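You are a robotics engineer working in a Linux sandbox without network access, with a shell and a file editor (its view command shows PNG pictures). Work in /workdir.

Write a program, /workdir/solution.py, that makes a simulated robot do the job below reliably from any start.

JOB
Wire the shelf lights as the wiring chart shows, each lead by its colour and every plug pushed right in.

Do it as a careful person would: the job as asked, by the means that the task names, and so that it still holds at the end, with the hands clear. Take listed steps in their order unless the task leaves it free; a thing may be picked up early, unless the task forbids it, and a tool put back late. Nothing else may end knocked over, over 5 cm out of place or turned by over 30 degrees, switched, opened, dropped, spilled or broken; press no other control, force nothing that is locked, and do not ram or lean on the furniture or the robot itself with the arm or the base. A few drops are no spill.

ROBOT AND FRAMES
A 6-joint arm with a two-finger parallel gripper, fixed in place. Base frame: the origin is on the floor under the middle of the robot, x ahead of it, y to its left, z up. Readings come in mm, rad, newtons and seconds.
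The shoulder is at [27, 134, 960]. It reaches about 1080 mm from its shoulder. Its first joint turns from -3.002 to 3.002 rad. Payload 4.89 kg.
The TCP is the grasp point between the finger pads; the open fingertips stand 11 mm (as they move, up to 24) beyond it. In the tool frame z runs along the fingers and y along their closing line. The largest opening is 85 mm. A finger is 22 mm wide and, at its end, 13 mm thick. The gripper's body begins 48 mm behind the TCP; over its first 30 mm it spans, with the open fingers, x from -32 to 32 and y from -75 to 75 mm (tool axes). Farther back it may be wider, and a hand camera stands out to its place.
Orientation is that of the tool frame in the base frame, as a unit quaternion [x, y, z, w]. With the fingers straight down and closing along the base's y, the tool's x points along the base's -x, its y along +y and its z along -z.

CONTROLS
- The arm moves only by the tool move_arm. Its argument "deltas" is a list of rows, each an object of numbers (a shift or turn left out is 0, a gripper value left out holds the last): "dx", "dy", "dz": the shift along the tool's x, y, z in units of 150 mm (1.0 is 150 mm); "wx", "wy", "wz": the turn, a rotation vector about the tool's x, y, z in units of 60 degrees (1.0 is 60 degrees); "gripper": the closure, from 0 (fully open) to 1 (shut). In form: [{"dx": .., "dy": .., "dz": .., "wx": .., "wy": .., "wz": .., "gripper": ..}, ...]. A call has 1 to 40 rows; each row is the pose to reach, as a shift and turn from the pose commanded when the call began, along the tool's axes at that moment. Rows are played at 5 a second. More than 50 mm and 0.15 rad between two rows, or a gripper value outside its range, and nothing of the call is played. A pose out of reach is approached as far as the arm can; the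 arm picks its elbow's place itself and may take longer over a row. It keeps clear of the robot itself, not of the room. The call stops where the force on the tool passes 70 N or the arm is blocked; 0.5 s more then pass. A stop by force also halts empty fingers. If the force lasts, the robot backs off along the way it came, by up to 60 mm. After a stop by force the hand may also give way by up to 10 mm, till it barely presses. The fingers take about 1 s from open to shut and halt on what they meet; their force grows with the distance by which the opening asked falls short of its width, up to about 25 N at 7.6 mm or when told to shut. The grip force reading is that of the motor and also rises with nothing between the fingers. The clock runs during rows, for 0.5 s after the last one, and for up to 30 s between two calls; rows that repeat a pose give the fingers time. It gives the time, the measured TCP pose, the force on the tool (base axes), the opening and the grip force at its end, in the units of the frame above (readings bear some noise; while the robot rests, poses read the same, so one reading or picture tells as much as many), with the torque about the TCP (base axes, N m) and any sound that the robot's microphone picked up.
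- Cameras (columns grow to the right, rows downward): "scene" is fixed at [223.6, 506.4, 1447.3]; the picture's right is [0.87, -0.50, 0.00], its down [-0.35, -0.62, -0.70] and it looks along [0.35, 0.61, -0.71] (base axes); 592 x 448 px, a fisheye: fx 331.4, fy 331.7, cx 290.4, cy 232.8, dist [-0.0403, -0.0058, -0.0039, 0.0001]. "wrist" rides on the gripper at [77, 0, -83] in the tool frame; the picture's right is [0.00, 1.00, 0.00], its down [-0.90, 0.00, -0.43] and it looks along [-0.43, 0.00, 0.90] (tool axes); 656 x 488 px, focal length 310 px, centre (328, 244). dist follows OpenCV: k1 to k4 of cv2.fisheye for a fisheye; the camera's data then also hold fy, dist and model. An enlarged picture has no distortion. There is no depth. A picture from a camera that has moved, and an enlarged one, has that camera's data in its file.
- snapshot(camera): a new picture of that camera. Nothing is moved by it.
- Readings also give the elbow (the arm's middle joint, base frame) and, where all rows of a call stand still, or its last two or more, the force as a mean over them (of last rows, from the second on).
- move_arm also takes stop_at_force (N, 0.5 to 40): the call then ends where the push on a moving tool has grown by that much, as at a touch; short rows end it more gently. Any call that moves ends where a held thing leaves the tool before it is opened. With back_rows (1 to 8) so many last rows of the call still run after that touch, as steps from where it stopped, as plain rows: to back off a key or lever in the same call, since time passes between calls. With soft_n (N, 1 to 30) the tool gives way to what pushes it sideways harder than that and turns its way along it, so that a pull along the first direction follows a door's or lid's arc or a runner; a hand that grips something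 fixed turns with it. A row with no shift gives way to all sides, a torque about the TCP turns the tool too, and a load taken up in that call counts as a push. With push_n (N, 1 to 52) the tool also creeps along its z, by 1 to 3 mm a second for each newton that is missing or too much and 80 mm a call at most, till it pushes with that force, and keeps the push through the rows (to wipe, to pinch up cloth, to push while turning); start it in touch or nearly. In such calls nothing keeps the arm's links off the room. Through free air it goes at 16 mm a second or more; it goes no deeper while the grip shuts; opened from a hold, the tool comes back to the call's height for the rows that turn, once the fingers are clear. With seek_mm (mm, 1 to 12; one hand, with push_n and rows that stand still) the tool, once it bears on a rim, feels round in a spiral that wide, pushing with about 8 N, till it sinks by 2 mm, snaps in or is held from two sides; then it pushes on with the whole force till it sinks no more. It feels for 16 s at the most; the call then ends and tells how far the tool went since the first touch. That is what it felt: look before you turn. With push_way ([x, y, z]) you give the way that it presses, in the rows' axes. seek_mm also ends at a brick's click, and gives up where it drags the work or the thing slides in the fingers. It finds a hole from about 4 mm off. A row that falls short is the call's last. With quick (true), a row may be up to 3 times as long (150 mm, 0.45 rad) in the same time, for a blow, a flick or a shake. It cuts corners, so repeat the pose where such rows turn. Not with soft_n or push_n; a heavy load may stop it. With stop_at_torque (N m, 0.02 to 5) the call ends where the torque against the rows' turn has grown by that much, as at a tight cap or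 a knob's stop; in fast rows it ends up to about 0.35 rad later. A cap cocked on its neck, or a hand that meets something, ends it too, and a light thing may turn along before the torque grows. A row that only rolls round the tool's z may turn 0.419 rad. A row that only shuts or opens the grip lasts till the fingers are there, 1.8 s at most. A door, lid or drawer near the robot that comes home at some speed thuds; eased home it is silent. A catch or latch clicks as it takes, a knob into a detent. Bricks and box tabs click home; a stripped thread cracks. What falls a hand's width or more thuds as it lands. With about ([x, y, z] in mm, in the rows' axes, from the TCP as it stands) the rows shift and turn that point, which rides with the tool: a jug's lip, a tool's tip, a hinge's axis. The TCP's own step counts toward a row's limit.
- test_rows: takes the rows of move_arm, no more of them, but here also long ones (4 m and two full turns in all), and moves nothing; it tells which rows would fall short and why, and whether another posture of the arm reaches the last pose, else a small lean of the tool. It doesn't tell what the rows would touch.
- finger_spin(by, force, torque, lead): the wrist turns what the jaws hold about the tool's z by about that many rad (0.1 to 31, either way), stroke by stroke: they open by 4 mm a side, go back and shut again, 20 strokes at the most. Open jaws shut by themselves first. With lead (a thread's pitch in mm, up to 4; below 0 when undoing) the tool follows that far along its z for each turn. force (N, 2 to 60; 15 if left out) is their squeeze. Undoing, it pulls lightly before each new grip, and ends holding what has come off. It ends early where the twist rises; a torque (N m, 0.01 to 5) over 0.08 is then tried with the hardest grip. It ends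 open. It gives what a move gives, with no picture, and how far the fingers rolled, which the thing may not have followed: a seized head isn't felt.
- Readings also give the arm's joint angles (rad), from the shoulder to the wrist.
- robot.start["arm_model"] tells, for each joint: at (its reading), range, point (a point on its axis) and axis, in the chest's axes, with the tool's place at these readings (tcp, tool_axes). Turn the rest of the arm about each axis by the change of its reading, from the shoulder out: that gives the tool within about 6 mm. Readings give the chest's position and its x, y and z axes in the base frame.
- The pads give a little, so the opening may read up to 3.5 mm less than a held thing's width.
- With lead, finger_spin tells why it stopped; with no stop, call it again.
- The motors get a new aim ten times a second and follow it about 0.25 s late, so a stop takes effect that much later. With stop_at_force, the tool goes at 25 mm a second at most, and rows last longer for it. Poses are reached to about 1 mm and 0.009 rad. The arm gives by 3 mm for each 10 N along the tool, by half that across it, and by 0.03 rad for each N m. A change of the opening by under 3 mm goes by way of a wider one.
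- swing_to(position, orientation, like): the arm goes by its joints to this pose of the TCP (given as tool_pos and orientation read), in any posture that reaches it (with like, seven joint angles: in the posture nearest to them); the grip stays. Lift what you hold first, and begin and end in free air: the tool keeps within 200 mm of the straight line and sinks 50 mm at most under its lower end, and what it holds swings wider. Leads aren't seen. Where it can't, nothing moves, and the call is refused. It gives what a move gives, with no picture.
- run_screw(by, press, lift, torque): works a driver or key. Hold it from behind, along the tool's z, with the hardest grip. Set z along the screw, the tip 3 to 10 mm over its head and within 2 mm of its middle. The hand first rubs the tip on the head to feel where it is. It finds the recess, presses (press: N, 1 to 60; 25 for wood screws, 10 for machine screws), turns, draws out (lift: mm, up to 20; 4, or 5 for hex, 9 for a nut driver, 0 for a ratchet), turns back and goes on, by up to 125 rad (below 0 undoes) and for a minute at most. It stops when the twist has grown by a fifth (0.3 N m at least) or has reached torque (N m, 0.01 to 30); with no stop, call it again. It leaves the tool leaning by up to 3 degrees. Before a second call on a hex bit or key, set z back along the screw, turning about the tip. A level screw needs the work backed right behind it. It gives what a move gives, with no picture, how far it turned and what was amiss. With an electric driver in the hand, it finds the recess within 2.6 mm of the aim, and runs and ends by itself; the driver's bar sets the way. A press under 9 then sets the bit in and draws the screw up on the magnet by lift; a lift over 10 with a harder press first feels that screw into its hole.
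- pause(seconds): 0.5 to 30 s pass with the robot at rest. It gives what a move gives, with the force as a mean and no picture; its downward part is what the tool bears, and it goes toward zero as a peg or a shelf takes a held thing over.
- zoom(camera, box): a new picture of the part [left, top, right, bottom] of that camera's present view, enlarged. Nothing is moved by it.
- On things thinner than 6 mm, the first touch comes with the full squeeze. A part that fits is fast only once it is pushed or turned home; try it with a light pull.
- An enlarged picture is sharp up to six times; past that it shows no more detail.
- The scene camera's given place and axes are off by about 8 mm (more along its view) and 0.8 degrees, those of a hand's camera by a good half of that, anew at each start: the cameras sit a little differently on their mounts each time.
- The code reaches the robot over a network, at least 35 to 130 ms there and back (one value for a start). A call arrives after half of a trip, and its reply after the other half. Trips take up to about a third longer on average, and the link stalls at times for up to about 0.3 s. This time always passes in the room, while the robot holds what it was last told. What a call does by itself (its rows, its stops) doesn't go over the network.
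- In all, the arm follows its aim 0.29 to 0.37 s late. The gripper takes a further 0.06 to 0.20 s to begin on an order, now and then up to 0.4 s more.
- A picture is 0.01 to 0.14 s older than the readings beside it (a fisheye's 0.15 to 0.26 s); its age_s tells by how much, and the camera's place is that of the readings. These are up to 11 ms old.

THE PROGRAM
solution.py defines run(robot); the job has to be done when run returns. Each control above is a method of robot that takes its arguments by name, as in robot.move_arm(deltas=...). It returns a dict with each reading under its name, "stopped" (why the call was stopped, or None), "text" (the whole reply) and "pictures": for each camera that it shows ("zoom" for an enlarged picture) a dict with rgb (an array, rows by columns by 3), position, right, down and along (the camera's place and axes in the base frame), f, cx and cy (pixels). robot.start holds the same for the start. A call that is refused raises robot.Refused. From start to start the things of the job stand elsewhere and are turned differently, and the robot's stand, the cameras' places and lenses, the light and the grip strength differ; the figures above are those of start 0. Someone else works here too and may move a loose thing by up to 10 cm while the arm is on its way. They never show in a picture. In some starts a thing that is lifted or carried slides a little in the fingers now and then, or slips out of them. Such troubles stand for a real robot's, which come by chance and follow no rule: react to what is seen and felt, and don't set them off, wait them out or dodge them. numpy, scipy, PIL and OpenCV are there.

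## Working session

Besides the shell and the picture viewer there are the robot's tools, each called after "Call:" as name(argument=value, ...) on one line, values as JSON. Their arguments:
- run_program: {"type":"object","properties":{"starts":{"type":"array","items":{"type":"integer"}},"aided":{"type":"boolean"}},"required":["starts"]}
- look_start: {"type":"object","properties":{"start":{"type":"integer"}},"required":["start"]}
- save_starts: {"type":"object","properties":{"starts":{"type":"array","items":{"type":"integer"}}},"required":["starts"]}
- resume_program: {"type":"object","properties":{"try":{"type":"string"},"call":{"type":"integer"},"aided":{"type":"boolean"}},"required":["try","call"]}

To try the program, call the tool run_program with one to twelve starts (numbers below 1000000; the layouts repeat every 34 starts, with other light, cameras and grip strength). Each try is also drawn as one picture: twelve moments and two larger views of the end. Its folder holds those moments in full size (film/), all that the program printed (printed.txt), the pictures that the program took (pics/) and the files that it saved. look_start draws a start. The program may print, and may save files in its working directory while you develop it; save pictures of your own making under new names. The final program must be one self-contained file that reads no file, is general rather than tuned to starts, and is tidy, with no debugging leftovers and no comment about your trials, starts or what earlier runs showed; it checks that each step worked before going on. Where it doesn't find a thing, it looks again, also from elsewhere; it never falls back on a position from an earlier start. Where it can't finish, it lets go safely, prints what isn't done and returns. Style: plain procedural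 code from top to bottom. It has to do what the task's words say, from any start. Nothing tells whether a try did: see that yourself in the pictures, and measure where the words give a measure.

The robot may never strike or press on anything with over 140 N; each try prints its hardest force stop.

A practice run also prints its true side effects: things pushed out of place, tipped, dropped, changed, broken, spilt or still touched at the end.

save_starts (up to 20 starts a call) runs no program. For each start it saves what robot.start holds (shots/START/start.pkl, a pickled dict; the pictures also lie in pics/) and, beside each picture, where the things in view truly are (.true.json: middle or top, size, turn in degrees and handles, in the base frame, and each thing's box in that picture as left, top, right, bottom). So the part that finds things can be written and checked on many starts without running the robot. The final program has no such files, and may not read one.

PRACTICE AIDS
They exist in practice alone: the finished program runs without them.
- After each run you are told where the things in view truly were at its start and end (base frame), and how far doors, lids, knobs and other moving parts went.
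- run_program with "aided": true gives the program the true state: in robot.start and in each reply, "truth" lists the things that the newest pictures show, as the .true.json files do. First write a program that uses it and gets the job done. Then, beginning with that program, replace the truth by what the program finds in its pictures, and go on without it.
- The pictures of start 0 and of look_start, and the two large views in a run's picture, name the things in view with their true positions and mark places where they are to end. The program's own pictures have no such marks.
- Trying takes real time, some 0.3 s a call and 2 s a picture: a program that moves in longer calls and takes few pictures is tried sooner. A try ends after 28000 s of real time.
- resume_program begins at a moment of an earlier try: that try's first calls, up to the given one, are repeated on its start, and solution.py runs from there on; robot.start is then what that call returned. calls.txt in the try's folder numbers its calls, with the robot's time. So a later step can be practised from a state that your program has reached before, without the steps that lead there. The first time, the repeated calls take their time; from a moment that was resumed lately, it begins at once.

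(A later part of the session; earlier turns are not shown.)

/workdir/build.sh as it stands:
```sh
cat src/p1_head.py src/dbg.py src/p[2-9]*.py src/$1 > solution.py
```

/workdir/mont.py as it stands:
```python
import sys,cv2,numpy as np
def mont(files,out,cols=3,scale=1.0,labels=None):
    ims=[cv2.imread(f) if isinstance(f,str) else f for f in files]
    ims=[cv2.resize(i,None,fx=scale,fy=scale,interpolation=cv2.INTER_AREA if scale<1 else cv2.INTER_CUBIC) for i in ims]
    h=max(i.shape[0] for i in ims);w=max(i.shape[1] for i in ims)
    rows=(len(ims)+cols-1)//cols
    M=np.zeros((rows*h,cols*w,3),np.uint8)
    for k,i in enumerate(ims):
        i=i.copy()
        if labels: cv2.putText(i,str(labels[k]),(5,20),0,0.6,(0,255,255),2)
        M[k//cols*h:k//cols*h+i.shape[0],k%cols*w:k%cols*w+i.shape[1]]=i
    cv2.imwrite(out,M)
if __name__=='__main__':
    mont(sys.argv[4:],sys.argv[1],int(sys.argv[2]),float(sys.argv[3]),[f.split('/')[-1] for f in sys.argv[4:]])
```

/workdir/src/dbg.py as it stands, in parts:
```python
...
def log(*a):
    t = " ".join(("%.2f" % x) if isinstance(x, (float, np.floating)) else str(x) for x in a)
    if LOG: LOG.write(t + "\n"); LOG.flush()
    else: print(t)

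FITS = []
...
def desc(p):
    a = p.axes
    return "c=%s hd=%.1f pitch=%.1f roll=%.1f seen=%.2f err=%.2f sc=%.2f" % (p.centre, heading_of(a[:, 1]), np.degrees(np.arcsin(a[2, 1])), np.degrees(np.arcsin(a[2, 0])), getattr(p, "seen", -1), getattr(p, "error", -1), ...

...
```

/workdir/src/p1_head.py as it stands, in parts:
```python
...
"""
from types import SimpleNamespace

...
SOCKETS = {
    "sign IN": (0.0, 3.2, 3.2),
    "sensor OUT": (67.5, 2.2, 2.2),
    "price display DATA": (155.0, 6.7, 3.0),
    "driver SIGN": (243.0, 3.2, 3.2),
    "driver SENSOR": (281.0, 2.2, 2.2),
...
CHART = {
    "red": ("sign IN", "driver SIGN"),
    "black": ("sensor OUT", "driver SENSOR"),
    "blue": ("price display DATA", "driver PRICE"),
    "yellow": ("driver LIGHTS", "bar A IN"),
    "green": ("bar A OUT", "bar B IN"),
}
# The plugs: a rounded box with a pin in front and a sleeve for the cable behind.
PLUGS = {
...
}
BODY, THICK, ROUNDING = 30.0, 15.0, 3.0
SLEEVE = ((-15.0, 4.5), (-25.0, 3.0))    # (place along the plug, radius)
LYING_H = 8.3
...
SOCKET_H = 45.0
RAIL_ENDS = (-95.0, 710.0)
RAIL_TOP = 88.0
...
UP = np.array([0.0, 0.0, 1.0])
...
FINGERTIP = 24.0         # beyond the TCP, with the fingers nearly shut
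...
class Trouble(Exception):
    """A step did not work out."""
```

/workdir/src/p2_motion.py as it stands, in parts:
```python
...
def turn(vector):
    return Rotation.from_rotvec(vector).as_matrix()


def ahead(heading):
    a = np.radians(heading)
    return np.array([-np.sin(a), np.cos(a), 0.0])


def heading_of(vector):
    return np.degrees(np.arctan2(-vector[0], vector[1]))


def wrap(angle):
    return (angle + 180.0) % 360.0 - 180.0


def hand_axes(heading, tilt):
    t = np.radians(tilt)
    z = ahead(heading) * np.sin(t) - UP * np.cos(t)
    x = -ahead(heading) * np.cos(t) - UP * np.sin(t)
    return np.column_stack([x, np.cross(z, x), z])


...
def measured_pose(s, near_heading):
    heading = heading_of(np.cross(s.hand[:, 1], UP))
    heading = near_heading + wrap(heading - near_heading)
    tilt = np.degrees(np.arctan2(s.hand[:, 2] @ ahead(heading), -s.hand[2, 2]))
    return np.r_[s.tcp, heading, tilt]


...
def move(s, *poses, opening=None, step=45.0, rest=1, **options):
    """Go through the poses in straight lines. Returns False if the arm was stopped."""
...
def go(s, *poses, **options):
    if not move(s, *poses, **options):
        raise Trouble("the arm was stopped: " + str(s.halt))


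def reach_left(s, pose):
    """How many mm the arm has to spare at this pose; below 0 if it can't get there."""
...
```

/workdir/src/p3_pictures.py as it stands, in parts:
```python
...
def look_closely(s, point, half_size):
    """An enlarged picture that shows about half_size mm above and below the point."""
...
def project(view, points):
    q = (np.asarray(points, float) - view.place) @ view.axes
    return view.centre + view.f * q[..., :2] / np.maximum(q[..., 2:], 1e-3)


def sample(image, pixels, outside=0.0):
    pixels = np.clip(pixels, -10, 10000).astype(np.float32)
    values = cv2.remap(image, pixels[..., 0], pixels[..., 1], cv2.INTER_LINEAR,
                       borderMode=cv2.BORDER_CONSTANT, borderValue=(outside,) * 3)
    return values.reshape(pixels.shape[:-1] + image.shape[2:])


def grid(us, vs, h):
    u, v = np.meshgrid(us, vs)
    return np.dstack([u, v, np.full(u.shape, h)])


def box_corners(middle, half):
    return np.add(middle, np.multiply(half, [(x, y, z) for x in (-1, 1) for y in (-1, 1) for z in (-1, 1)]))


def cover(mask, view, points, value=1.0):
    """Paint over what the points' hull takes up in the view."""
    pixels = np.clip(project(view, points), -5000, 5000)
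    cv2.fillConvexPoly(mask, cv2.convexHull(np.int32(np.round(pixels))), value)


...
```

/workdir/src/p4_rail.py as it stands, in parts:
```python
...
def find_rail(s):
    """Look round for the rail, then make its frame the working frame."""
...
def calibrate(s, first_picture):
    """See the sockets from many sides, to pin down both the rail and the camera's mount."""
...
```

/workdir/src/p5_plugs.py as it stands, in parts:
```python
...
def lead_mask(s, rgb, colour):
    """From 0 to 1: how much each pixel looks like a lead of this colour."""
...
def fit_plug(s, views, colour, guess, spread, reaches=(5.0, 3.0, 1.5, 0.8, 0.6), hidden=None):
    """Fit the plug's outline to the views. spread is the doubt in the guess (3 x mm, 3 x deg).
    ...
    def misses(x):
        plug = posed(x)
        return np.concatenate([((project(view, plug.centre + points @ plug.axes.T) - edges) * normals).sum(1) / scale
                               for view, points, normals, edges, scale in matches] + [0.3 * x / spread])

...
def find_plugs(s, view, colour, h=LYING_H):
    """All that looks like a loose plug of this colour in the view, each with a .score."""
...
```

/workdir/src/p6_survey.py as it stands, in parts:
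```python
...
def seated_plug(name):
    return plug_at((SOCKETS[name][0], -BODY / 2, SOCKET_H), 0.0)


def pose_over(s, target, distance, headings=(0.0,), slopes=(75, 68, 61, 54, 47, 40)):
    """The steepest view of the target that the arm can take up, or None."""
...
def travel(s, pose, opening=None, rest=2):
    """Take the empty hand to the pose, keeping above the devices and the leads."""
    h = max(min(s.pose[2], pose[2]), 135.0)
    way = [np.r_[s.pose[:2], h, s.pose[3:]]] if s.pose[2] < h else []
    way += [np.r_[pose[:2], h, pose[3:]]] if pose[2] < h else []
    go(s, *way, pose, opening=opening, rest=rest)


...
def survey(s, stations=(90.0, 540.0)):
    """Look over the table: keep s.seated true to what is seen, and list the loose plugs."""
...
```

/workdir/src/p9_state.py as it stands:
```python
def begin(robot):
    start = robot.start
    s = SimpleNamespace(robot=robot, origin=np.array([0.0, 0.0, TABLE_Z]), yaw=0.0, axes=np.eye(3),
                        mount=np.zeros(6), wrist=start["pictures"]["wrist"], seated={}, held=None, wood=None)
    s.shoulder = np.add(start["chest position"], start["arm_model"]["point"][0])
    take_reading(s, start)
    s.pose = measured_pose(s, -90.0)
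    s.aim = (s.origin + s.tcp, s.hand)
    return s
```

View /workdir/v/a.jpg

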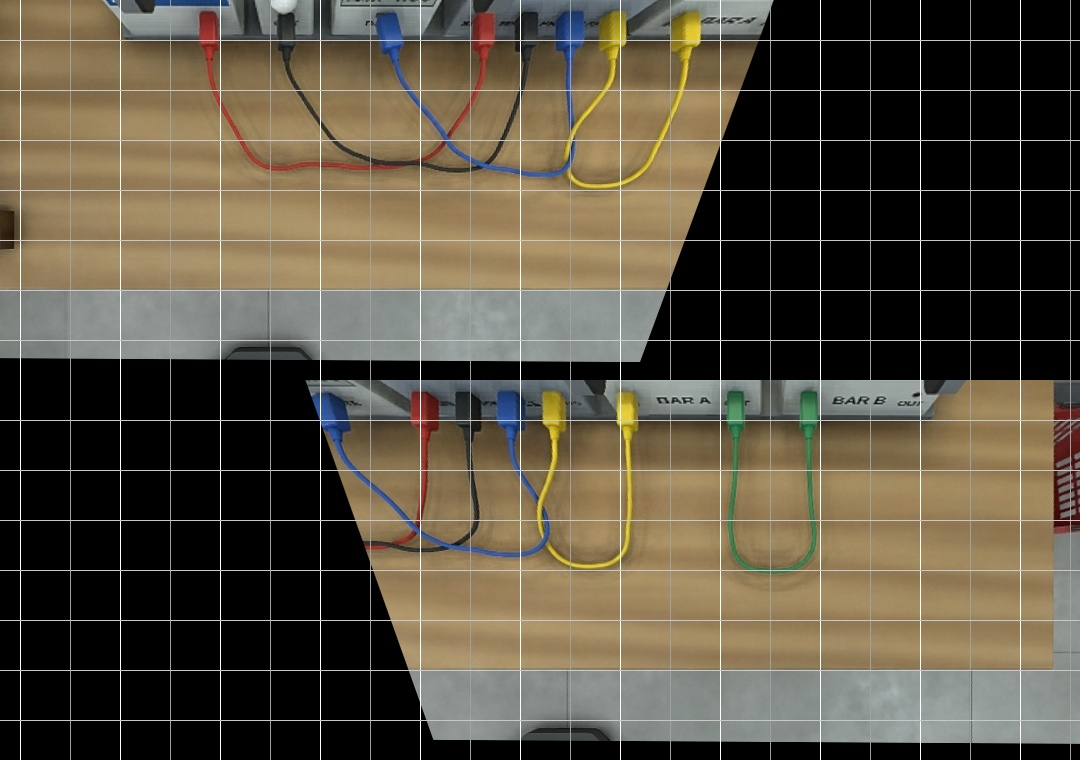

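```bash
cd /workdir && python - <<'E'
p='src/p1_head.py'; t=open(p).read()
a=t.index("# The plugs: a rounded"); b=t.index("BODY, THICK")
t=t[:a]+'''# Each lead: its plugs' width and pin, its length, and how far out it hangs once plugged in.
LEADS = {
    "green": SimpleNamespace(width=15.0, pin=10.0, length=330.0, loop=150.0),
    "yellow": SimpleNamespace(width=15.0, pin=10.0, length=330.0, loop=150.0),
    "red": SimpleNamespace(width=15.0, pin=10.0, length=410.0, loop=130.0),
    "blue": SimpleNamespace(width=18.0, pin=9.0, length=360.0, loop=140.0),
    "black": SimpleNamespace(width=15.0, pin=14.0, length=380.0, loop=130.0),
}
# A plug is a rounded box with the pin in front and a sleeve for the cable behind.
'''+t[b:]
t=t.replace("from types import SimpleNamespace","from itertools import permutations\nfrom types import SimpleNamespace")
open(p,'w').write(t)
import glob
for p in glob.glob('src/p*.py'):
    t=open(p).read().replace("PLUGS[","LEADS["); open(p,'w').write(t)
p='src/p9_state.py'; t=open(p).read()
t=t.replace("seated={}, held=None, wood=None)","seated={}, held=None, wood=None,\n                        misses=[], reroutes=dict.fromkeys(CHART, 0))")
open(p,'w').write(t)
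E
cat > src/p7_hand.py <<'E'
# ---------------------------------------------------------------- taking hold of a plug

PLUGGING_TILTS = (25.0, 30.0, 35.0, 39.0, 21.0)
OTHER_TILTS = (12.0, 45.0, 0.0, -12.0, -25.0)


def room_left(pose, opening):
    """The gap in mm between the hand and the devices, the chart and the goods at the left."""
    half = opening / 2
    boxes = [((0, 0, 5), (11, half + 13, 19)), ((0, 0, -31), (19, min(half + 38, 75), 17)),
             ((0, 0, -75), (34, 75, 27)), ((0, 0, -195), (48, 48, 95)), ((78, 0, -96), (27, 24, 23))]
    cube = np.stack(np.meshgrid(*[np.linspace(-1, 1, 5)] * 3), axis=-1).reshape(-1, 3)
    points = np.vstack([np.add(middle, cube * size) for middle, size in boxes])
    u, v, h = (pose[:3] + points @ hand_axes(pose[3], pose[4]).T).T
    beside = np.maximum(RAIL_ENDS[0] - u, u - RAIL_ENDS[1])
    return min(np.max([beside, -v, h - RAIL_TOP], axis=0).min(), np.max([beside, -8 - v, h - 9], axis=0).min(),
               np.maximum(135 - v, h - 360).min(), np.maximum(u + 185, h - 215).min(), h[-len(cube):].min() - 8)


def grip_pose(plug, heading, tilt, clearance=1.0):
    """The hand round the plug, with its lowest edge this far above the plug's underside."""
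    tips = plug.centre.copy()
    tips[2] = max(clearance, plug.centre[2] - LYING_H + 1.0) + 11.0 * abs(np.sin(np.radians(tilt)))
    return np.r_[tips - FINGERTIP * hand_axes(heading, tilt)[:, 2], heading, tilt]


def choose_grip(s, colour, plug, socket=None):
    """The hand's (heading, tilt) for this plug, or None. Given a socket, it suits that too."""
    heading = heading_of(plug.axes[:, 1])
    for tilt in PLUGGING_TILTS + (() if socket else OTHER_TILTS):
        if socket and reach_left(s, grip_pose(seated_plug(socket), 0.0, tilt)) < 0:
            continue
        for turned in (heading, heading - np.copysign(360.0, heading)):
            pose = grip_pose(plug, turned, tilt)
            if (min(reach_left(s, pose), reach_left(s, pose + (0, 0, 35, 0, 0))) > 0
                    and room_left(pose, LEADS[colour].width + 12) > 3):
                return turned, tilt
    return None


def hold_pose(held, centre, heading):
    """The hand pose that puts the held plug level at this place."""
    return np.r_[np.array(centre) - hand_axes(heading, held.tilt) @ held.offset, heading, held.tilt]


def held_plug(s):
    """Where the held plug is now."""
    level = s.hand @ hand_axes(0.0, s.held.tilt).T
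    return SimpleNamespace(centre=s.tcp + s.hand @ s.held.offset, axes=level)


def note_hold(s, colour, plug):
    pitch = np.degrees(np.arcsin(plug.axes[2, 1]))
    s.held = SimpleNamespace(colour=colour, offset=s.hand.T @ (plug.centre - s.tcp),
                             tilt=measured_pose(s, s.pose[3])[4] - pitch)


def holding(s):
    return s.held is not None and abs(s.width - LEADS[s.held.colour].width) < 2.0


def see_held(s):
    """Measure how the plug sits in the fingers. Returns False if that can't be made out."""
    colour, expected = s.held.colour, held_plug(s)
    view = look_closely(s, expected.centre, 28.0)
    hidden = np.zeros(view.rgb.shape[:2], np.float32)
    half = LEADS[colour].width / 2
    for side in (-1, 1):
        thick = 7.0 if colour == "black" else 0.3
        finger = box_corners((0, side * (half + thick - 0.3), 5.0), (11.3, thick, 19.3))
        cover(hidden, view, s.tcp + finger @ s.hand.T)
    for reaches in ((3.0, 2.0, 1.2, 0.7, 0.6), (8.0, 6.0, 4.0, 3.0, 2.0, 1.2, 0.7, 0.6)):
        plug = fit_plug(s, [view], colour, expected, np.array([0.7, 3.0, 3.0, 6.0, 0.3, 0.3]), reaches, hidden)
        log("  held", len(FITS), desc(plug), "shift", (plug.centre - expected.centre) @ expected.axes, "w", s.width)
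        if plug.seen > 0.7:
            note_hold(s, colour, plug)
            return True
    return False


def other_leads(s, view, colour, points):
    """The share of these points at which the view shows a lead of another colour."""
    pixels = project(view, points)
    return np.mean(np.max([sample(lead_mask(s, view.rgb, other), pixels) for other in CHART if other != colour], axis=0) > 0.7)


def see_loose(s, colour, rough):
    """Look at a loose plug from nearby. Returns its pose with the .view, or None."""
    heading = heading_of(rough.axes[:, 1])
    pose = pose_over(s, rough.centre, 210.0, (np.clip(heading, -90, 90), np.clip(heading, -45, 45), 0.0, -30.0))
    if pose is None:
        return None
    travel(s, pose, opening=85)
    view = look_closely(s, rough.centre, 55.0)
    near = [plug for plug in find_plugs(s, view, colour)
            if plug.score > 0.4 and np.linalg.norm(plug.centre - rough.centre) < 30]
    if not near:
        log("  not seen near")
        return None
    plug = min(near, key=lambda plug: np.linalg.norm(plug.centre - rough.centre))
    plug = fit_plug(s, [view], colour, plug, np.array([4.0, 4.0, 0.3, 4.0, 3.0, 10.0]))
    plug.view = view
    top = plug.centre + grid([-3.0, 0.0, 3.0], np.arange(-22.0, 13.0), 5.0) @ plug.axes.T
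    plug.covered = other_leads(s, view, colour, top) > 0.04
    log("  near", len(FITS), desc(plug), "cov", other_leads(s, view, colour, top))
    return plug if plug.seen > 0.5 else None


def grasp(s, colour, plug, heading, tilt, gap=6.0):
    """Close the fingers round a plug just seen. Returns whether it is held."""
    width, first_view = LEADS[colour].width, plug.view
    travel(s, grip_pose(plug, heading, tilt) + (0, 0, 32, 0, 0), opening=width + 2 * gap)
    view = look_closely(s, plug.centre, 30.0)
    plug = fit_plug(s, [first_view, view], colour, plug, np.array([4.0, 4.0, 4.0, 10.0, 10.0, 10.0]))
    log("  over", len(FITS), desc(plug), "tilt", tilt)
    if plug.seen < 0.6:
        return False
    heading += wrap(heading_of(plug.axes[:, 1]) - heading)
    beside = grid(np.outer([-1, 1], width / 2 + np.arange(2.0, gap + 14.0)).ravel(), np.arange(-16.0, 10.0), -6.0)
    crowded = other_leads(s, first_view, colour, plug.centre + beside @ plug.axes.T) > 0.005
    pose = grip_pose(plug, heading, tilt, 5.0 if crowded else 1.0)
    go(s, pose + (0, 0, 17, 0, 0), rest=0)
    if not move(s, pose, step=6.0, stop_at_force=5.0):
        log("  down stopped", s.tcp - pose[:3], s.force, s.halt)
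        if s.tcp[2] > grip_pose(plug, heading, tilt)[2] + 6.0:
            return False
        go(s, s.pose + (0, 0, 1, 0, 0))
    go(s, s.pose, opening=0)
    axes = turn(UP * np.radians(heading)) @ turn([np.arcsin(plug.axes[2, 1]), 0, 0])
    centre = plug.centre - s.hand[:, 1] * (s.hand[:, 1] @ (plug.centre - s.tcp))
    note_hold(s, colour, SimpleNamespace(centre=centre, axes=axes))
    log("  shut", s.width, s.force, "crowded", crowded)
    return holding(s)


def let_go(s):
    """Open a little and draw the fingers off along their own length."""
    s.held = None
    go(s, s.pose, opening=max(s.width, 15.0) + 9.0)
    go(s, s.pose + np.r_[-30.0 * hand_axes(*s.pose[3:])[:, 2], 0, 0], rest=0)


E
cat > src/p8_plugging.py <<'E'
# ---------------------------------------------------------------- carrying and plugging in

CARRY_H, STAND_OFF = 66.0, -100.0


def loop_gap(colour, point):
    """How far a point lies outside the loop that this lead makes once it is plugged in."""
    left, right = (SOCKETS[name][0] for name in CHART[colour])
    half = (right - left) / 2
    radius = min(half, 90.0)
    du = max(abs(point[0] - left - half) - half + radius, 0.0)
    dv = max(-point[1] - LEADS[colour].loop + radius, 0.0)
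    return np.hypot(du, dv) - radius


def wired(s):
    return [colour for colour, names in CHART.items() if all(name in s.seated for name in names)]


def carry(s, *places):
    """Take the held plug through these (u, v, h, heading). Returns False if it snags or slips out."""
    poses = [hold_pose(s.held, place[:3], place[3]) for place in places]
    done = move(s, *poses, step=25.0, rest=2, stop_at_force=6.0)
    log("  carried", done, s.halt, held_plug(s).centre, s.force, s.width)
    return done and holding(s)


def lane_place(s, u, h):
    """A place along the table's front edge, in front of all the loops, that the arm can reach."""
    lane = s.table_edge + 40.0
    places = [(u + du, v, h, 0.0) for du in np.arange(-200.0, 201.0, 10.0) for v in np.arange(lane, -90.0, 10.0)]
    places.sort(key=lambda place: abs(place[0] - u) + 1.5 * abs(place[1] - lane))
    for place in places:
        pose = hold_pose(s.held, place[:3], 0.0)
        if reach_left(s, pose) > 10 and room_left(pose, 20.0) > 10:
            return place
    raise Trouble("the table's front is out of reach")


def drag(s, far):
    """Draw the lead out to the table's front and along it, so that its other plug trails there."""
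    start = held_plug(s).centre
    out = lane_place(s, start[0] + np.clip(far - start[0], -30.0, 30.0), 45.0)
    return carry(s, (*start[:2], max(start[2], 35.0), s.pose[3]), out, lane_place(s, far, CARRY_H))


def free_spot(s, near, coming=()):
    """A clear place on the table for the held plug, outside the loops there and to come."""
    colour = s.held.colour
    loops = [other for other in (*wired(s), *coming) if other != colour]
    us, vs = np.arange(-150.0, s.table_end - 40.0, 5.0), np.arange(s.table_edge + 45.0, -85.0, 5.0)
    view = min(s.views, key=lambda view: abs(view.place[0] - near[0]))
    taken = np.max([sample(lead_mask(s, view.rgb, other), project(view, grid(us, vs, 3.0)))
                    for other in CHART if other != colour], axis=0)
    taken = cv2.blur(taken, (11, 11))
    plugs = [plug.centre[:2] for plugs in s.loose.values() for plug in plugs
             if np.linalg.norm(plug.centre - s.taken_from) > 10]

    def cost(row, column):
        place = np.array([us[column], vs[row]])
        return (np.linalg.norm(place - near[:2]) + 500.0 * taken[row, column]
                + sum(6.0 * max(0.0, 40.0 - loop_gap(other, place)) for other in loops)
                + sum(8.0 * max(0.0, 55.0 - np.linalg.norm(place - plug)) for plug in plugs))

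    for row, column in sorted(np.ndindex(taken.shape), key=lambda cell: cost(*cell)):
        pose = hold_pose(s.held, (us[column], vs[row], LYING_H), 0.0)
        if reach_left(s, pose) > 10 and room_left(pose, 30.0) > 5:
            return us[column], vs[row]
    return near[:2]


def put_down(s, coming=()):
    """Lay the held plug on a clear spot nearby, pointing at the devices."""
    if holding(s):
        start = held_plug(s).centre
        spot, h = free_spot(s, start, coming), max(start[2], 35.0)
        log("  put down at", spot)
        carry(s, (*start[:2], h, s.pose[3]), (*spot, h, 0.0))
    if holding(s):
        move(s, hold_pose(s.held, (*held_plug(s).centre[:2], LYING_H + 0.5), s.pose[3]), step=10.0, stop_at_force=4.0)
    let_go(s)


def push_home(s, pose):
    """Push from this pose till the plug goes no farther, then ease off. Returns whether it snapped."""
    pose, snapped, push, advance = pose.copy(), False, 0.0, 7.0
    for _ in range(8):
        pose[1] += advance
        moved = move(s, pose, step=2.5, rest=3)
        push, snapped = -s.force[1], snapped or bool(s.reply.get("heard"))
        log("  push %.1f" % advance, held_plug(s).centre - (0, -15, 45), s.force, s.reply.get("heard"), s.halt)
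        if not moved or push > 18.0 or held_plug(s).centre[1] > 6.0 - BODY / 2:
            break
        advance = np.clip((23.0 - push) / 3.3, 1.5, 5.0)
    for _ in range(3):
        if push < 4.0:
            break
        move(s, s.pose - (0, min((push - 1.0) / 3.6, 5.0), 0, 0, 0), step=2.5, rest=3)
        push = -s.force[1]
    return snapped


def insert(s, socket):
    """Bring the held plug to its socket and push it in. Returns whether it went home."""
    u, pin = SOCKETS[socket][0], LEADS[s.held.colour].pin
    for shift in ((0.0, 0.0), (0.0, 0.0), (0.0, 1.5), (0.0, -1.5)):
        # Dipped, the plug shows against the wood rather than against the devices.
        pose = hold_pose(s.held, (u, STAND_OFF, CARRY_H), 0.0)
        while pose[4] > s.held.tilt - 20.0 and reach_left(s, pose - (0, 0, 0, 0, 2)) > 0:
            pose[4] -= 2.0
        if not (move(s, pose, step=25.0, rest=2) and holding(s) and see_held(s)):
            return False
        target = np.array([u + shift[0], -BODY / 2 - pin - 3.0, SOCKET_H + shift[1]])
        pose, home = hold_pose(s.held, target, 0.0), hold_pose(s.held, seated_plug(socket).centre, 0.0)
        log("  hold", s.held.offset, s.held.tilt, "room", room_left(home, 27.0), "reach", reach_left(s, home))
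        if room_left(home, 27.0) < 1.0 or reach_left(s, home) < -5.0:
            return False
        if not move(s, pose - (0, 22, -3, 0, 0), pose - (0, 10, 0, 0, 0), pose, step=20.0, rest=3):
            return False
        miss = (held_plug(s).centre - target) * (1, 0, 1)
        pose[:3] -= np.where(np.abs(miss) > 0.5, 0.7 * miss, 0.0)
        if push_home(s, pose) or held_plug(s).centre[1] > -BODY / 2 - 1.0:
            s.seated[socket] = s.held.colour
            let_go(s)
            return True
        if not (move(s, pose - (0, 15, 0, 0, 0), step=10.0) and holding(s)):
            return False
    return False


def see_seated(s, socket):
    """Look at a plug in its socket from above. Returns its pose with the .view, or None."""
    expected = seated_plug(socket)
    pose = pose_over(s, expected.centre, 210.0, (0.0, -15.0, -30.0))
    if abs(pose[0] - s.pose[0]) > 45.0 or np.linalg.norm(pose[1:] - s.pose[1:]) > 5.0:
        travel(s, pose, opening=85)
    view = look_closely(s, expected.centre, 36.0)
    plug = fit_plug(s, [view], s.seated[socket], expected, np.array([2.0, 4.0, 0.1, 1.0, 1.0, 8.0]),
                    (8.0, 5.0, 3.0, 1.5, 0.8, 0.6))
    plug.view = view
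    log("  seated", socket, len(FITS), desc(plug), "off", plug.centre - expected.centre)
    return plug if plug.seen > 0.4 else None


def take_seated(s, socket):
    colour, plug = s.seated[socket], see_seated(s, socket)
    grip = plug and choose_grip(s, colour, plug, socket)
    return bool(grip) and grasp(s, colour, plug, *grip, gap=4.5)


E
cat > src/p8b_plan.py <<'E'
# ---------------------------------------------------------------- what to do next

def caged(plug, loops, margin=28.0):
    return [colour for colour in loops if loop_gap(colour, plug.centre) < margin]


def misses_at(s, plug):
    return sum(np.linalg.norm(plug.centre - place) < 12.0 for place in s.misses)


def first_plug(s, colour, loops):
    """For a lead lying loose: (cost, the plug to take first, its socket), were these loops wired."""
    plugs, (left, right) = s.loose[colour], CHART[colour]
    if not plugs:
        return 50.0, None, None
    middle = np.mean([plug.centre[0] for plug in plugs])
    way = (SOCKETS[left][0] + SOCKETS[right][0]) / 2 - middle
    options = []
    for plug in plugs:
        others = [other for other in plugs if other is not plug]
        leads_way = (plug.centre[0] - middle) * way >= 0
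        socket = right if (way if leads_way or abs(way) > 200 else -way) > 0 else left
        cost = (10.0 * bool(caged(plug, loops)) + 3.0 * misses_at(s, plug) + plug.awkward + 0.3 * (not leads_way)
                + sum(1.0 + (LEADS[loop].length > 350) for other in others for loop in caged(other, loops)))
        options.append((cost, plug, socket))
    return min(options, key=lambda option: option[0])


def take(s, colour, rough, socket=None):
    """Pick up a loose plug, if it can be, with a grip that suits the socket. Returns whether it is held."""
    s.taken_from = rough.centre
    plug = see_loose(s, colour, rough)
    grip = plug and (choose_grip(s, colour, plug, socket) or choose_grip(s, colour, plug))
    if grip and (not plug.covered or misses_at(s, rough) > 1) and grasp(s, colour, plug, *grip):
        return True
    log("  MISS", grip)
    s.misses.append(rough.centre)
    if s.held:
        let_go(s)
    return False


def start_lead(s):
    """Choose the lead that is least in the others' way, and put its first plug in."""
    done = wired(s)
    for colour, plugs in s.loose.items():
        for plug in plugs:
            plug.awkward = 0.0 if choose_grip(s, colour, plug, CHART[colour][1]) else 2.0 if choose_grip(s, colour, plug) else 20.0
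    order = min(permutations([colour for colour in LEADS if colour not in done]), key=lambda order: sum(
        first_plug(s, colour, done + list(order[:k]))[0] * (1.0 + 0.02 * (k == 0)) for k, colour in enumerate(order)))
    log("ORDER", order, [round(first_plug(s, colour, done + list(order[:k]))[0], 1) for k, colour in enumerate(order)], s.reply["time"])
    colour = order[0]
    for other in order[1:]:
        cost, plug, _ = first_plug(s, other, done)
        if first_plug(s, other, done + [colour])[0] > cost + 6.0 and misses_at(s, plug) < 2:
            plug = min((plug for plug in s.loose[other] if caged(plug, [colour])), key=lambda plug: plug.awkward + misses_at(s, plug))
            log("STAGE", other, plug.centre)
            if take(s, other, plug):
                put_down(s, [colour])
            return
    _, plug, socket = first_plug(s, colour, done)
    log("FIRST", colour, plug and plug.centre, socket)
    if plug is None or not take(s, colour, plug, socket):
        return
    u, start = SOCKETS[socket][0], held_plug(s).centre
    tails = [other for other in s.loose[colour] if other is not plug]
    tail = tails[0].centre if tails else start
    way, reach = np.sign(u - tail[0]), LEADS[colour].length
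    if not tails or caged(tails[0], done) or tails[0].awkward > 2.0:
        moved = drag(s, way * max(way * u, way * tail[0] + reach + 40.0))
    elif abs(u - tail[0]) > 0.7 * reach:
        moved = drag(s, u)
    else:
        moved = carry(s, (*start[:2], 35.0, s.pose[3]), ((start[0] + u) / 2, min(start[1], STAND_OFF), CARRY_H, 0.0))
    if not (moved and carry(s, (u, STAND_OFF - 10.0, CARRY_H, 0.0)) and insert(s, socket)):
        put_down(s)


def reroute(s, colour, socket):
    """Unplug a lead whose other plug can't be had, draw it along the front and plug it in again."""
    log("REROUTE", colour, socket)
    s.reroutes[colour] += 1
    u = SOCKETS[socket][0]
    s.taken_from = seated_plug(socket).centre
    if not take_seated(s, socket):
        if s.held:
            let_go(s)
        return
    del s.seated[socket]
    tails = s.loose[colour]
    way = np.sign(u - tails[0].centre[0]) if tails else 1.0 if socket == CHART[colour][1] else -1.0
    if not (move(s, s.pose - (0, 25, 0, 0, 0), step=5.0) and holding(s)
            and carry(s, (u, STAND_OFF, CARRY_H, 0.0)) and drag(s, u + way * 90.0 * s.reroutes[colour])
            and carry(s, (u, STAND_OFF - 10.0, CARRY_H, 0.0)) and insert(s, socket)):
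        put_down(s)


def finish_lead(s, colour):
    """Put in the second plug of a lead."""
    first, socket = sorted(CHART[colour], key=lambda name: name not in s.seated)
    plug = s.loose[colour][0] if s.loose[colour] else None
    log("SECOND", colour, plug and plug.centre, socket, s.reply["time"])
    if plug is None or caged(plug, wired(s), 5.0) or misses_at(s, plug) > 1 or not choose_grip(s, colour, plug):
        reroute(s, colour, first)
    elif take(s, colour, plug, socket):
        start, heading = held_plug(s).centre, s.pose[3]
        end = np.array([SOCKETS[socket][0], STAND_OFF - 10.0])
        if not (carry(s, (*(start - 15.0 * ahead(heading))[:2], 35.0, heading),
                      (*(start[:2] + end) / 2, CARRY_H, heading / 3), (*end, CARRY_H, 0.0)) and insert(s, socket)):
            put_down(s)


def check_plugs(s):
    """Look closely at every plug and push again where one stands out. Returns whether all were home."""
    all_home = True
    for socket in [name for name in SOCKETS if name in s.seated]:
        plug = see_seated(s, socket)
        if plug and plug.centre[1] > -BODY / 2 - 1.5:
            continue
        all_home = False
        log("REPUSH", socket)
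        if take_seated(s, socket):
            push_home(s, s.pose)
        if s.held:
            let_go(s)
    return all_home


E
cat > src/t2.py <<'E'
def run(robot):
    s = begin(robot)
    calibrate(s, find_rail(s))
    pickle.dump(dict(origin=s.origin,yaw=s.yaw,mount=s.mount),open('state.pkl','wb'))
    try:
        for _ in range(22):
            survey(s)
            begun = [colour for colour in s.seated.values() if colour not in wired(s)]
            if begun:
                finish_lead(s, begun[0])
            elif len(wired(s)) < len(CHART):
                start_lead(s)
            elif check_plugs(s):
                break
    except Trouble as e:
        log("TROUBLE", e)
        print("trouble", e)
    travel(s, pose_over(s, (300, -95.0, 0.0), 390.0), opening=85)
    print(len(s.seated))
E
sh build.sh t2.py; python -c "import off"
```

```text
(no output)
```

Call:
run_program(starts=[0,4,17,11])

```text
start 0: the program ran to its end; ended at 651 s after 269 calls; force stops 0; side effects: none; picture: runs/012_start0/film.png
truly, at the start (base frame, mm): red lead middle [224.0, 592.0, 743.0]; red plug middle [150.0, 699.0, 747.0], turned -3.0 degrees; red plug middle [310.0, 690.0, 747.0], turned -3.0 degrees; black lead middle [500.0, 495.0, 740.0]; black plug middle [479.0, 614.0, 748.0], turned -23.0 degrees; black plug middle [600.0, 561.0, 747.0], turned -23.0 degrees; blue lead middle [-26.0, 542.0, 743.0]; blue plug middle [-84.0, 635.0, 747.0], turned 2.0 degrees; blue plug middle [26.0, 640.0, 747.0], turned 2.0 degrees; yellow lead middle [95.0, 540.0, 743.0]; yellow plug middle [104.0, 639.0, 747.0], turned -29.0 degrees; yellow plug middle [175.0, 600.0, 747.0], turned -29.0 degrees; green lead middle [481.0, 590.0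, 743.0]; green plug middle [434.0, 677.0, 747.0], turned 5.0 degrees; green plug middle [514.0, 683.0, 747.0], turned 5.0 degrees
truly, at the end (base frame, mm): red lead middle [224.0, 592.0, 743.0]; red plug middle [150.0, 699.0, 747.0], turned -3.0 degrees; red plug middle [310.0, 690.0, 747.0], turned -3.0 degrees; black lead middle [514.0, 554.0, 743.0]; black plug middle [580.0, 621.0, 748.0], turned -77.0 degrees; black plug middle [624.0, 581.0, 747.0], turned -48.0 degrees; blue lead middle [-26.0, 542.0, 743.0]; blue plug middle [-84.0, 635.0, 747.0], turned 2.0 degrees; blue plug middle [26.0, 640.0, 747.0], turned 2.0 degrees; yellow lead middle [470.0, 493.0, 680.0]; yellow plug middle [468.0, 600.0, 751.0], turned 126.0 degrees; green lead middle [584.0, 646.0, 763.0]; green plug middle [553.0, 733.0, 784.0], turned 0.0 degrees; green plug middle [617.0, 733.0, 784.0], turned 0.0 degrees; wiring chart middle [335.0, 990.0, 953.0], turned 2.0 degrees
trouble the table's front is out of reach
2

start 4: the program ran to its end; ended at 1216 s after 477 calls; force stops 0; side effects: none; picture: runs/012_start4/film.png
truly, at the start (base frame, mm): red lead middle [351.0, 576.0, 743.0]; red plug middle [291.0, 691.0, 747.0], turned -10.0 degrees; red plug middle [449.0, 663.0, 747.0], turned -10.0 degrees; black lead middle [699.0, 471.0, 735.0]; black plug middle [617.0, 557.0, 748.0], turned 10.0 degrees; black plug middle [747.0, 580.0, 747.0], turned 10.0 degrees; blue lead middle [90.0, 549.0, 743.0]; blue plug middle [97.0, 659.0, 747.0], turned -34.0 degrees; blue plug middle [189.0, 599.0, 747.0], turned -33.0 degrees; yellow lead middle [299.0, 515.0, 744.0]; yellow plug middle [263.0, 607.0, 747.0], turned -2.0 degrees; yellow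 plug middle [343.0, 605.0, 748.0], turned -3.0 degrees; green lead middle [425.0, 479.0, 739.0]; green plug middle [404.0, 576.0, 747.0], turned -12.0 degrees; green plug middle [482.0, 559.0, 747.0], turned -12.0 degrees
truly, at the end (base frame, mm): red lead middle [206.0, 644.0, 768.0]; red plug middle [85.0, 732.0, 785.0], turned 0.0 degrees; red plug middle [328.0, 733.0, 784.0], turned 0.0 degrees; black lead middle [369.0, 479.0, 645.0]; black plug middle [391.0, 582.0, 749.0], turned -87.0 degrees; blue lead middle [322.0, 644.0, 765.0]; blue plug middle [240.0, 732.0, 784.0], turned 0.0 degrees; blue plug middle [404.0, 732.0, 784.0], turned 0.0 degrees; yellow lead middle [471.0, 644.0, 769.0]; yellow plug middle [442.0, 733.0, 785.0], turned 0.0 degrees; yellow plug middle [507.0, 732.0, 785.0], turned 0.0 degrees; green lead middle [632.0, 644.0, 768.0]; green plug middle [603.0, 733.0, 784.0], turned 0.0 degrees; green plug middle [667.0, 732.0, 784.0], turned -1.0 degrees; wiring chart middle [390.0, 997.0, 953.0], turned 0.0 degrees
8

start 17: the program ran to its end; ended at 564 s after 223 calls; force stops 0; side effects: none; picture: runs/012_start17/film.png
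truly, at the start (base frame, mm): red lead middle [320.0, 611.0, 743.0]; red plug middle [283.0, 735.0, 747.0], turned -21.0 degrees; red plug middle [432.0, 677.0, 747.0], turned -21.0 degrees; black lead middle [720.0, 613.0, 743.0]; black plug middle [628.0, 691.0, 747.0], turned 17.0 degrees; black plug middle [755.0, 729.0, 747.0], turned 17.0 degrees; blue lead middle [45.0, 609.0, 743.0]; blue plug middle [-1.0, 709.0, 747.0], turned -5.0 degrees; blue plug middle [109.0, 699.0, 747.0], turned -5.0 degrees; yellow lead middle [172.0, 610.0, 743.0]; yellow plug middle [154.0, 708.0, 747.0], turned -13.0 degrees; yellow plug middle [232.0, 689.0, 747.0], turned -13.0 degrees; green lead middle [501.0, 574.0, 743.0]; green plug middle [476.0, 669.0, 747.0], turned -9.0 degrees; green plug middle [555.0, 656.0, 747.0], turned -9.0 degrees
truly, at the end (base frame, mm): red lead middle [320.0, 611.0, 743.0]; red plug middle [283.0, 735.0, 747.0], turned -21.0 degrees; red plug middle [432.0, 677.0, 747.0], turned -21.0 degrees; black lead middle [720.0, 613.0, 743.0]; black plug middle [628.0, 691.0, 747.0], turned 17.0 degrees; black plug middle [755.0, 729.0, 747.0], turned 17.0 degrees; blue lead middle [45.0, 609.0, 743.0]; blue plug middle [-1.0, 709.0, 747.0], turned -5.0 degrees; blue plug middle [109.0, 699.0, 747.0], turned -5.0 degrees; yellow lead middle [524.0, 555.0, 687.0]; yellow plug middle [495.0, 663.0, 747.0], turned 126.0 degrees; green lead middle [489.0, 594.0, 743.0]; green plug middle [481.0, 696.0, 747.0], turned -16.0 degrees; green plug middle [557.0, 664.0, 747.0], turned -18.0 degrees; wiring chart middle [390.0, 1047.0, 953.0], turned 0.0 degrees
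trouble the table's front is out of reach
0

start 11: the program ran to its end; ended at 639 s after 242 calls; force stops 0; side effects: none; picture: runs/012_start11/film.png
truly, at the start (base frame, mm): red lead middle [649.0, 250.0, 743.0]; red plug middle [648.0, 380.0, 747.0], turned -38.0 degrees; red plug middle [775.0, 282.0, 747.0], turned -38.0 degrees; black lead middle [878.0, -25.0, 743.0]; black plug middle [898.0, 94.0, 747.0], turned -42.0 degrees; black plug middle [995.0, 5.0, 747.0], turned -42.0 degrees; blue lead middle [384.0, 515.0, 743.0]; blue plug middle [435.0, 613.0, 747.0], turned -58.0 degrees; blue plug middle [494.0, 520.0, 747.0], turned -58.0 degrees; yellow lead middle [489.0, 340.0, 743.0]; yellow plug middle [496.0, 439.0, 747.0], turned -28.0 degrees; yellow plug middle [567.0, 402.0, 747.0], turned -28.0 degrees; green lead middle [752.0, 104.0, 743.0]; green plug middle [765.0, 202.0, 747.0], turned -31.0 degrees; green plug middle [833.0, 160.0, 747.0], turned -31.0 degrees
truly, at the end (base frame, mm): red lead middle [649.0, 250.0, 743.0]; red plug middle [648.0, 380.0, 747.0], turned -38.0 degrees; red plug middle [775.0, 282.0, 747.0], turned -38.0 degrees; black lead middle [878.0, -25.0, 743.0]; black plug middle [898.0, 94.0, 747.0], turned -42.0 degrees; black plug middle [995.0, 5.0, 747.0], turned -42.0 degrees; blue lead middle [384.0, 515.0, 743.0]; blue plug middle [435.0, 613.0, 747.0], turned -58.0 degrees; blue plug middle [494.0, 520.0, 747.0], turned -58.0 degrees; yellow lead middle [691.0, 85.0, 682.0]; yellow plug middle [788.0, 132.0, 747.0], turned 27.0 degrees; green lead middle [752.0, 104.0, 743.0]; green plug middle [765.0, 202.0, 747.0], turned -31.0 degrees; green plug middle [833.0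, 160.0, 747.0], turned -31.0 degrees; wiring chart middle [942.0, 528.0, 953.0], turned -44.0 degrees
trouble the table's front is out of reach
0
```

```bash
cd /workdir && cat > mm.py <<'E'
import sys,glob
from mont import mont
# usage: mm.py run a b [cols scale]
r=sys.argv[1]; a=int(sys.argv[2]); b=int(sys.argv[3])
cols=int(sys.argv[4]) if len(sys.argv)>4 else 3; sc=float(sys.argv[5]) if len(sys.argv)>5 else 0.7
fs=[f for f in sorted(glob.glob(f'runs/{r}/map*.jpg')) if a<=int(f[-6:-4])<=b]
mont(fs,'v/a.jpg',cols,sc,[f[-6:-4] for f in fs])
E
cat > lg.sh <<'E'
grep -v -E "^  (push|loose|near|over|shut|hold|held|seated)|^guess|^match" runs/$1/log.txt | cut -c1-${2:-150}
E
python mm.py 012_start0 1 9; sh lg.sh 012_start0 | head -60
```

```text
calibrated 51 0.12 [ 35.68 747.75 739.84] -0.01 [ 0.56 -0.54 -0.56  0.   -0.    0.01]
table -250.00 834.00
SURVEY 1 fits so far 0
ORDER ('green', 'yellow', 'red', 'blue', 'black') [0.0, 0.0, 0.0, 0.0, 1.3] 41.10
FIRST green [479.07 -63.52   8.3 ] bar B IN
  carried True None [ 530.33 -100.25   65.04] [-0.01 -0.18 -0.19] 15.00
  carried True None [ 582.33 -110.45   65.34] [-0.01  0.38 -0.35] 15.00
SURVEY 2 fits so far 3
SECOND green [402.02 -71.28   8.3 ] bar A OUT 87.80
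  carried True None [ 517.32 -109.32   65.95] [-0.02  0.45 -0.1 ] 14.80
SURVEY 3 fits so far 6
ORDER ('yellow', 'red', 'blue', 'black') [0.0, 0.0, 0.0, 1.3] 133.60
FIRST yellow [ 140.31 -147.8     8.3 ] bar A IN
  carried True None [ 421.56 -208.6    64.47] [ 0.2  -0.15 -0.3 ] 15.30
  carried True None [ 420.95 -109.6    64.97] [-0.2   0.09 -0.35] 14.90
SURVEY 4 fits so far 9
SECOND yellow None driver LIGHTS 189.90
REROUTE yellow bar A IN
  carried True None [420.52 -99.57  65.94] [-0.05 -0.22 -0.18] 15.10
  carried True None [ 510.99 -210.45   66.31] [-0.05 -0.02 -0.56] 15.10
  carried True None [ 421.77 -110.56   65.81] [ 0.16 -0.15 -0.46] 14.80
SURVEY 5 fits so far 12
SECOND yellow [ 358.32 -267.76    8.3 ] driver LIGHTS 246.40
  not seen near
  MISS None
SURVEY 6 fits so far 12
SECOND yellow None driver LIGHTS 260.20
REROUTE yellow bar A IN
  carried True None [ 421.66 -100.22   66.02] [ 0.04 -0.15 -0.16] 15.10
  carried True None [ 602.07 -210.4    63.92] [ 0.16 -0.19 -0.29] 14.60
  carried True None [ 423.16 -110.32   66.72] [ 0.24  0.24 -0.24] 14.60
SURVEY 7 fits so far 15
SECOND yellow None driver LIGHTS 321.50
REROUTE yellow bar A IN
  carried True None [421.56 -99.8   66.65] [-0.28 -0.07 -0.46] 15.00
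  carried True None [ 691.37 -210.17   65.75] [ 0.16 -0.07 -0.14] 15.00
  carried True None [ 422.02 -109.61   66.09] [ 0.1  -0.33 -0.09] 15.00
SURVEY 8 fits so far 18
SECOND yellow None driver LIGHTS 392.10
REROUTE yellow bar A IN
  carried True None [ 422.23 -100.32   65.89] [-0.08 -0.26 -0.26] 15.00
  carried True None [ 781.75 -210.48   64.79] [-0.03 -0.05 -0.42] 14.70
  carried True None [ 422.24 -109.62   66.69] [-0.05 -0.15 -0.03] 14.70
SURVEY 9 fits so far 21
SECOND yellow None driver LIGHTS 468.00
REROUTE yellow bar A IN
  carried True None [ 422.97 -100.23   65.43] [-0.27 -0.1  -0.21] 14.70
  carried True None [ 822.79 -209.85   65.96] [-0.31  0.17 -0.22] 14.70
  carried True None [ 423.21 -109.82   65.18] [ 0.17  0.   -0.39] 14.70
SURVEY 10 fits so far 24
SECOND yellow None driver LIGHTS 549.00
REROUTE yellow bar A IN
  carried True None [422.65 -99.79  65.96] [ 0.26 -0.02 -0.12] 14.80
  carried True None [ 821.59 -210.11   67.43] [ 0.05  0.33 -0.43] 14.80
  carried True None [ 421.98 -110.31   64.7 ] [ 0.19 -0.14 -0.13] 14.80
SURVEY 11 fits so far 27
SECOND yellow None driver LIGHTS 629.70
REROUTE yellow bar A IN
  carried True None [421.83 -99.26  66.22] [ 0.09 -0.06 -0.12] 15.30
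TROUBLE the table's front is out of reach
```

View /workdir/v/a.jpg

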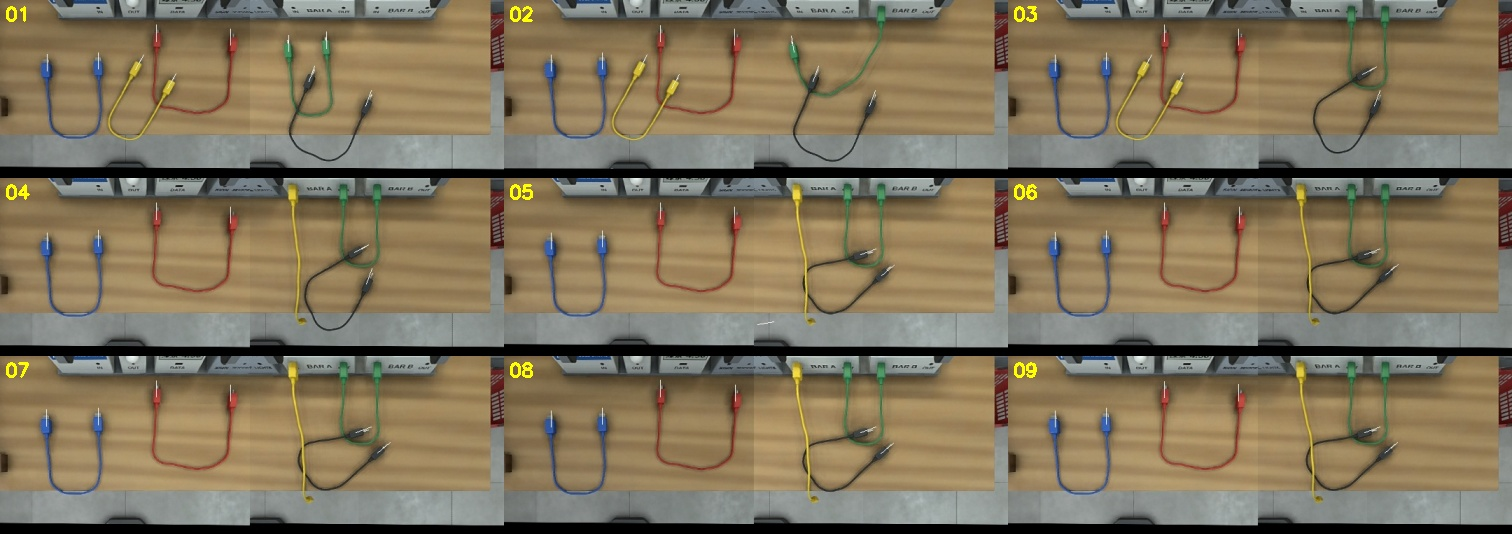

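```bash
cd /workdir && nproc && for r in 011_start0 012_start0 012_start4 012_start17 012_start11; do echo $r $(stat -c %y runs/$r/state.pkl runs/$r/log.txt runs/$r/film.png runs/$r/solution.py| cut -c12-19); done; grep -h "held" runs/012_*/log.txt | cut -c1-150 | awk '{print $2,$(NF-9),$(NF-8),$(NF-7),$(NF-6),$(NF-5),$(NF-4),$(NF-3),$(NF-2)}' | grep -v "seen=1.00" | head -20; python - <<'E'
from mont import mont
fs=['runs/012_start4/map%02d.jpg'%k for k in range(1,13)]+['runs/012_start17/map%02d.jpg'%k for k in range(1,4)]+['runs/012_start11/map%02d.jpg'%k for k in range(1,4)]
mont(fs,'v/a.jpg',3,0.75,[f[9:-4] for f in fs])
E
```

```text
2
011_start0 08:16:26 08:28:38 00:00:00 08:15:44
012_start0 08:44:24 09:00:44 00:00:00 08:43:35
012_start4 08:44:25 09:18:28 00:00:00 08:43:35
012_start17 08:44:29 08:56:51 00:00:00 08:43:37
012_start11 08:44:30 09:00:11 00:00:00 08:43:37
6 seen=0.97 err=0.05 sc=-1.00 shift [0.95 0.39 0.1 ]
15 err=0.05 sc=-1.00 shift [ 0.82 1.68 -1.3 ]
3 roll=-0.1 seen=0.97 err=0.07 sc=-1.00 shift [-0.59 2.16 -1.64]
9 roll=-0.3 seen=0.98 err=0.10 sc=-1.00 shift [-0.68 1.68 -1.96]
15 roll=0.0 seen=0.98 err=0.06 sc=-1.00 shift [-0.72 1.74 -1.97]
18 roll=0.1 seen=0.95 err=0.09 sc=-1.00 shift [-0.86 2.68 -2.21]
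24 roll=-0.1 seen=0.97 err=0.06 sc=-1.00 shift [-0.6 3.28 -2.41]
6 err=0.03 sc=-1.00 shift [ 0.17 0.77 -0.5 ]
3 err=0.09 sc=-1.00 shift [ 1.83 1.93 -1.4 ]
6 err=0.05 sc=-1.00 shift [ 1.49 -0.24 -1.3 ]
12 err=0.07 sc=-1.00 shift [ 1.7 2.09 -1.5 ]
17 seen=0.96 err=0.05 sc=-1.00 shift [ 1.56 -0.02 -0.29]
20 seen=0.99 err=0.06 sc=-1.00 shift [ 1.82 2.09 -0.88]
26 err=0.06 sc=-1.00 shift [ 1.56 0.75 -0.8 ]
29 seen=0.55 err=0.04 sc=-1.00 shift [ 1.38 1.28 -0.76]
30 seen=0.54 err=0.04 sc=-1.00 shift [ 1.38 0.99 -0.56]
33 seen=0.57 err=0.04 sc=-1.00 shift [ 1.67 0.8 -1.14]
34 seen=0.58 err=0.05 sc=-1.00 shift [ 1.6 1.23 -1.36]
37 seen=0.58 err=0.07 sc=-1.00 shift [ 1.35 -0.01 -0.54]
38 seen=0.67 err=0.06 sc=-1.00 shift [ 1.32 0.12 -0.62]
```

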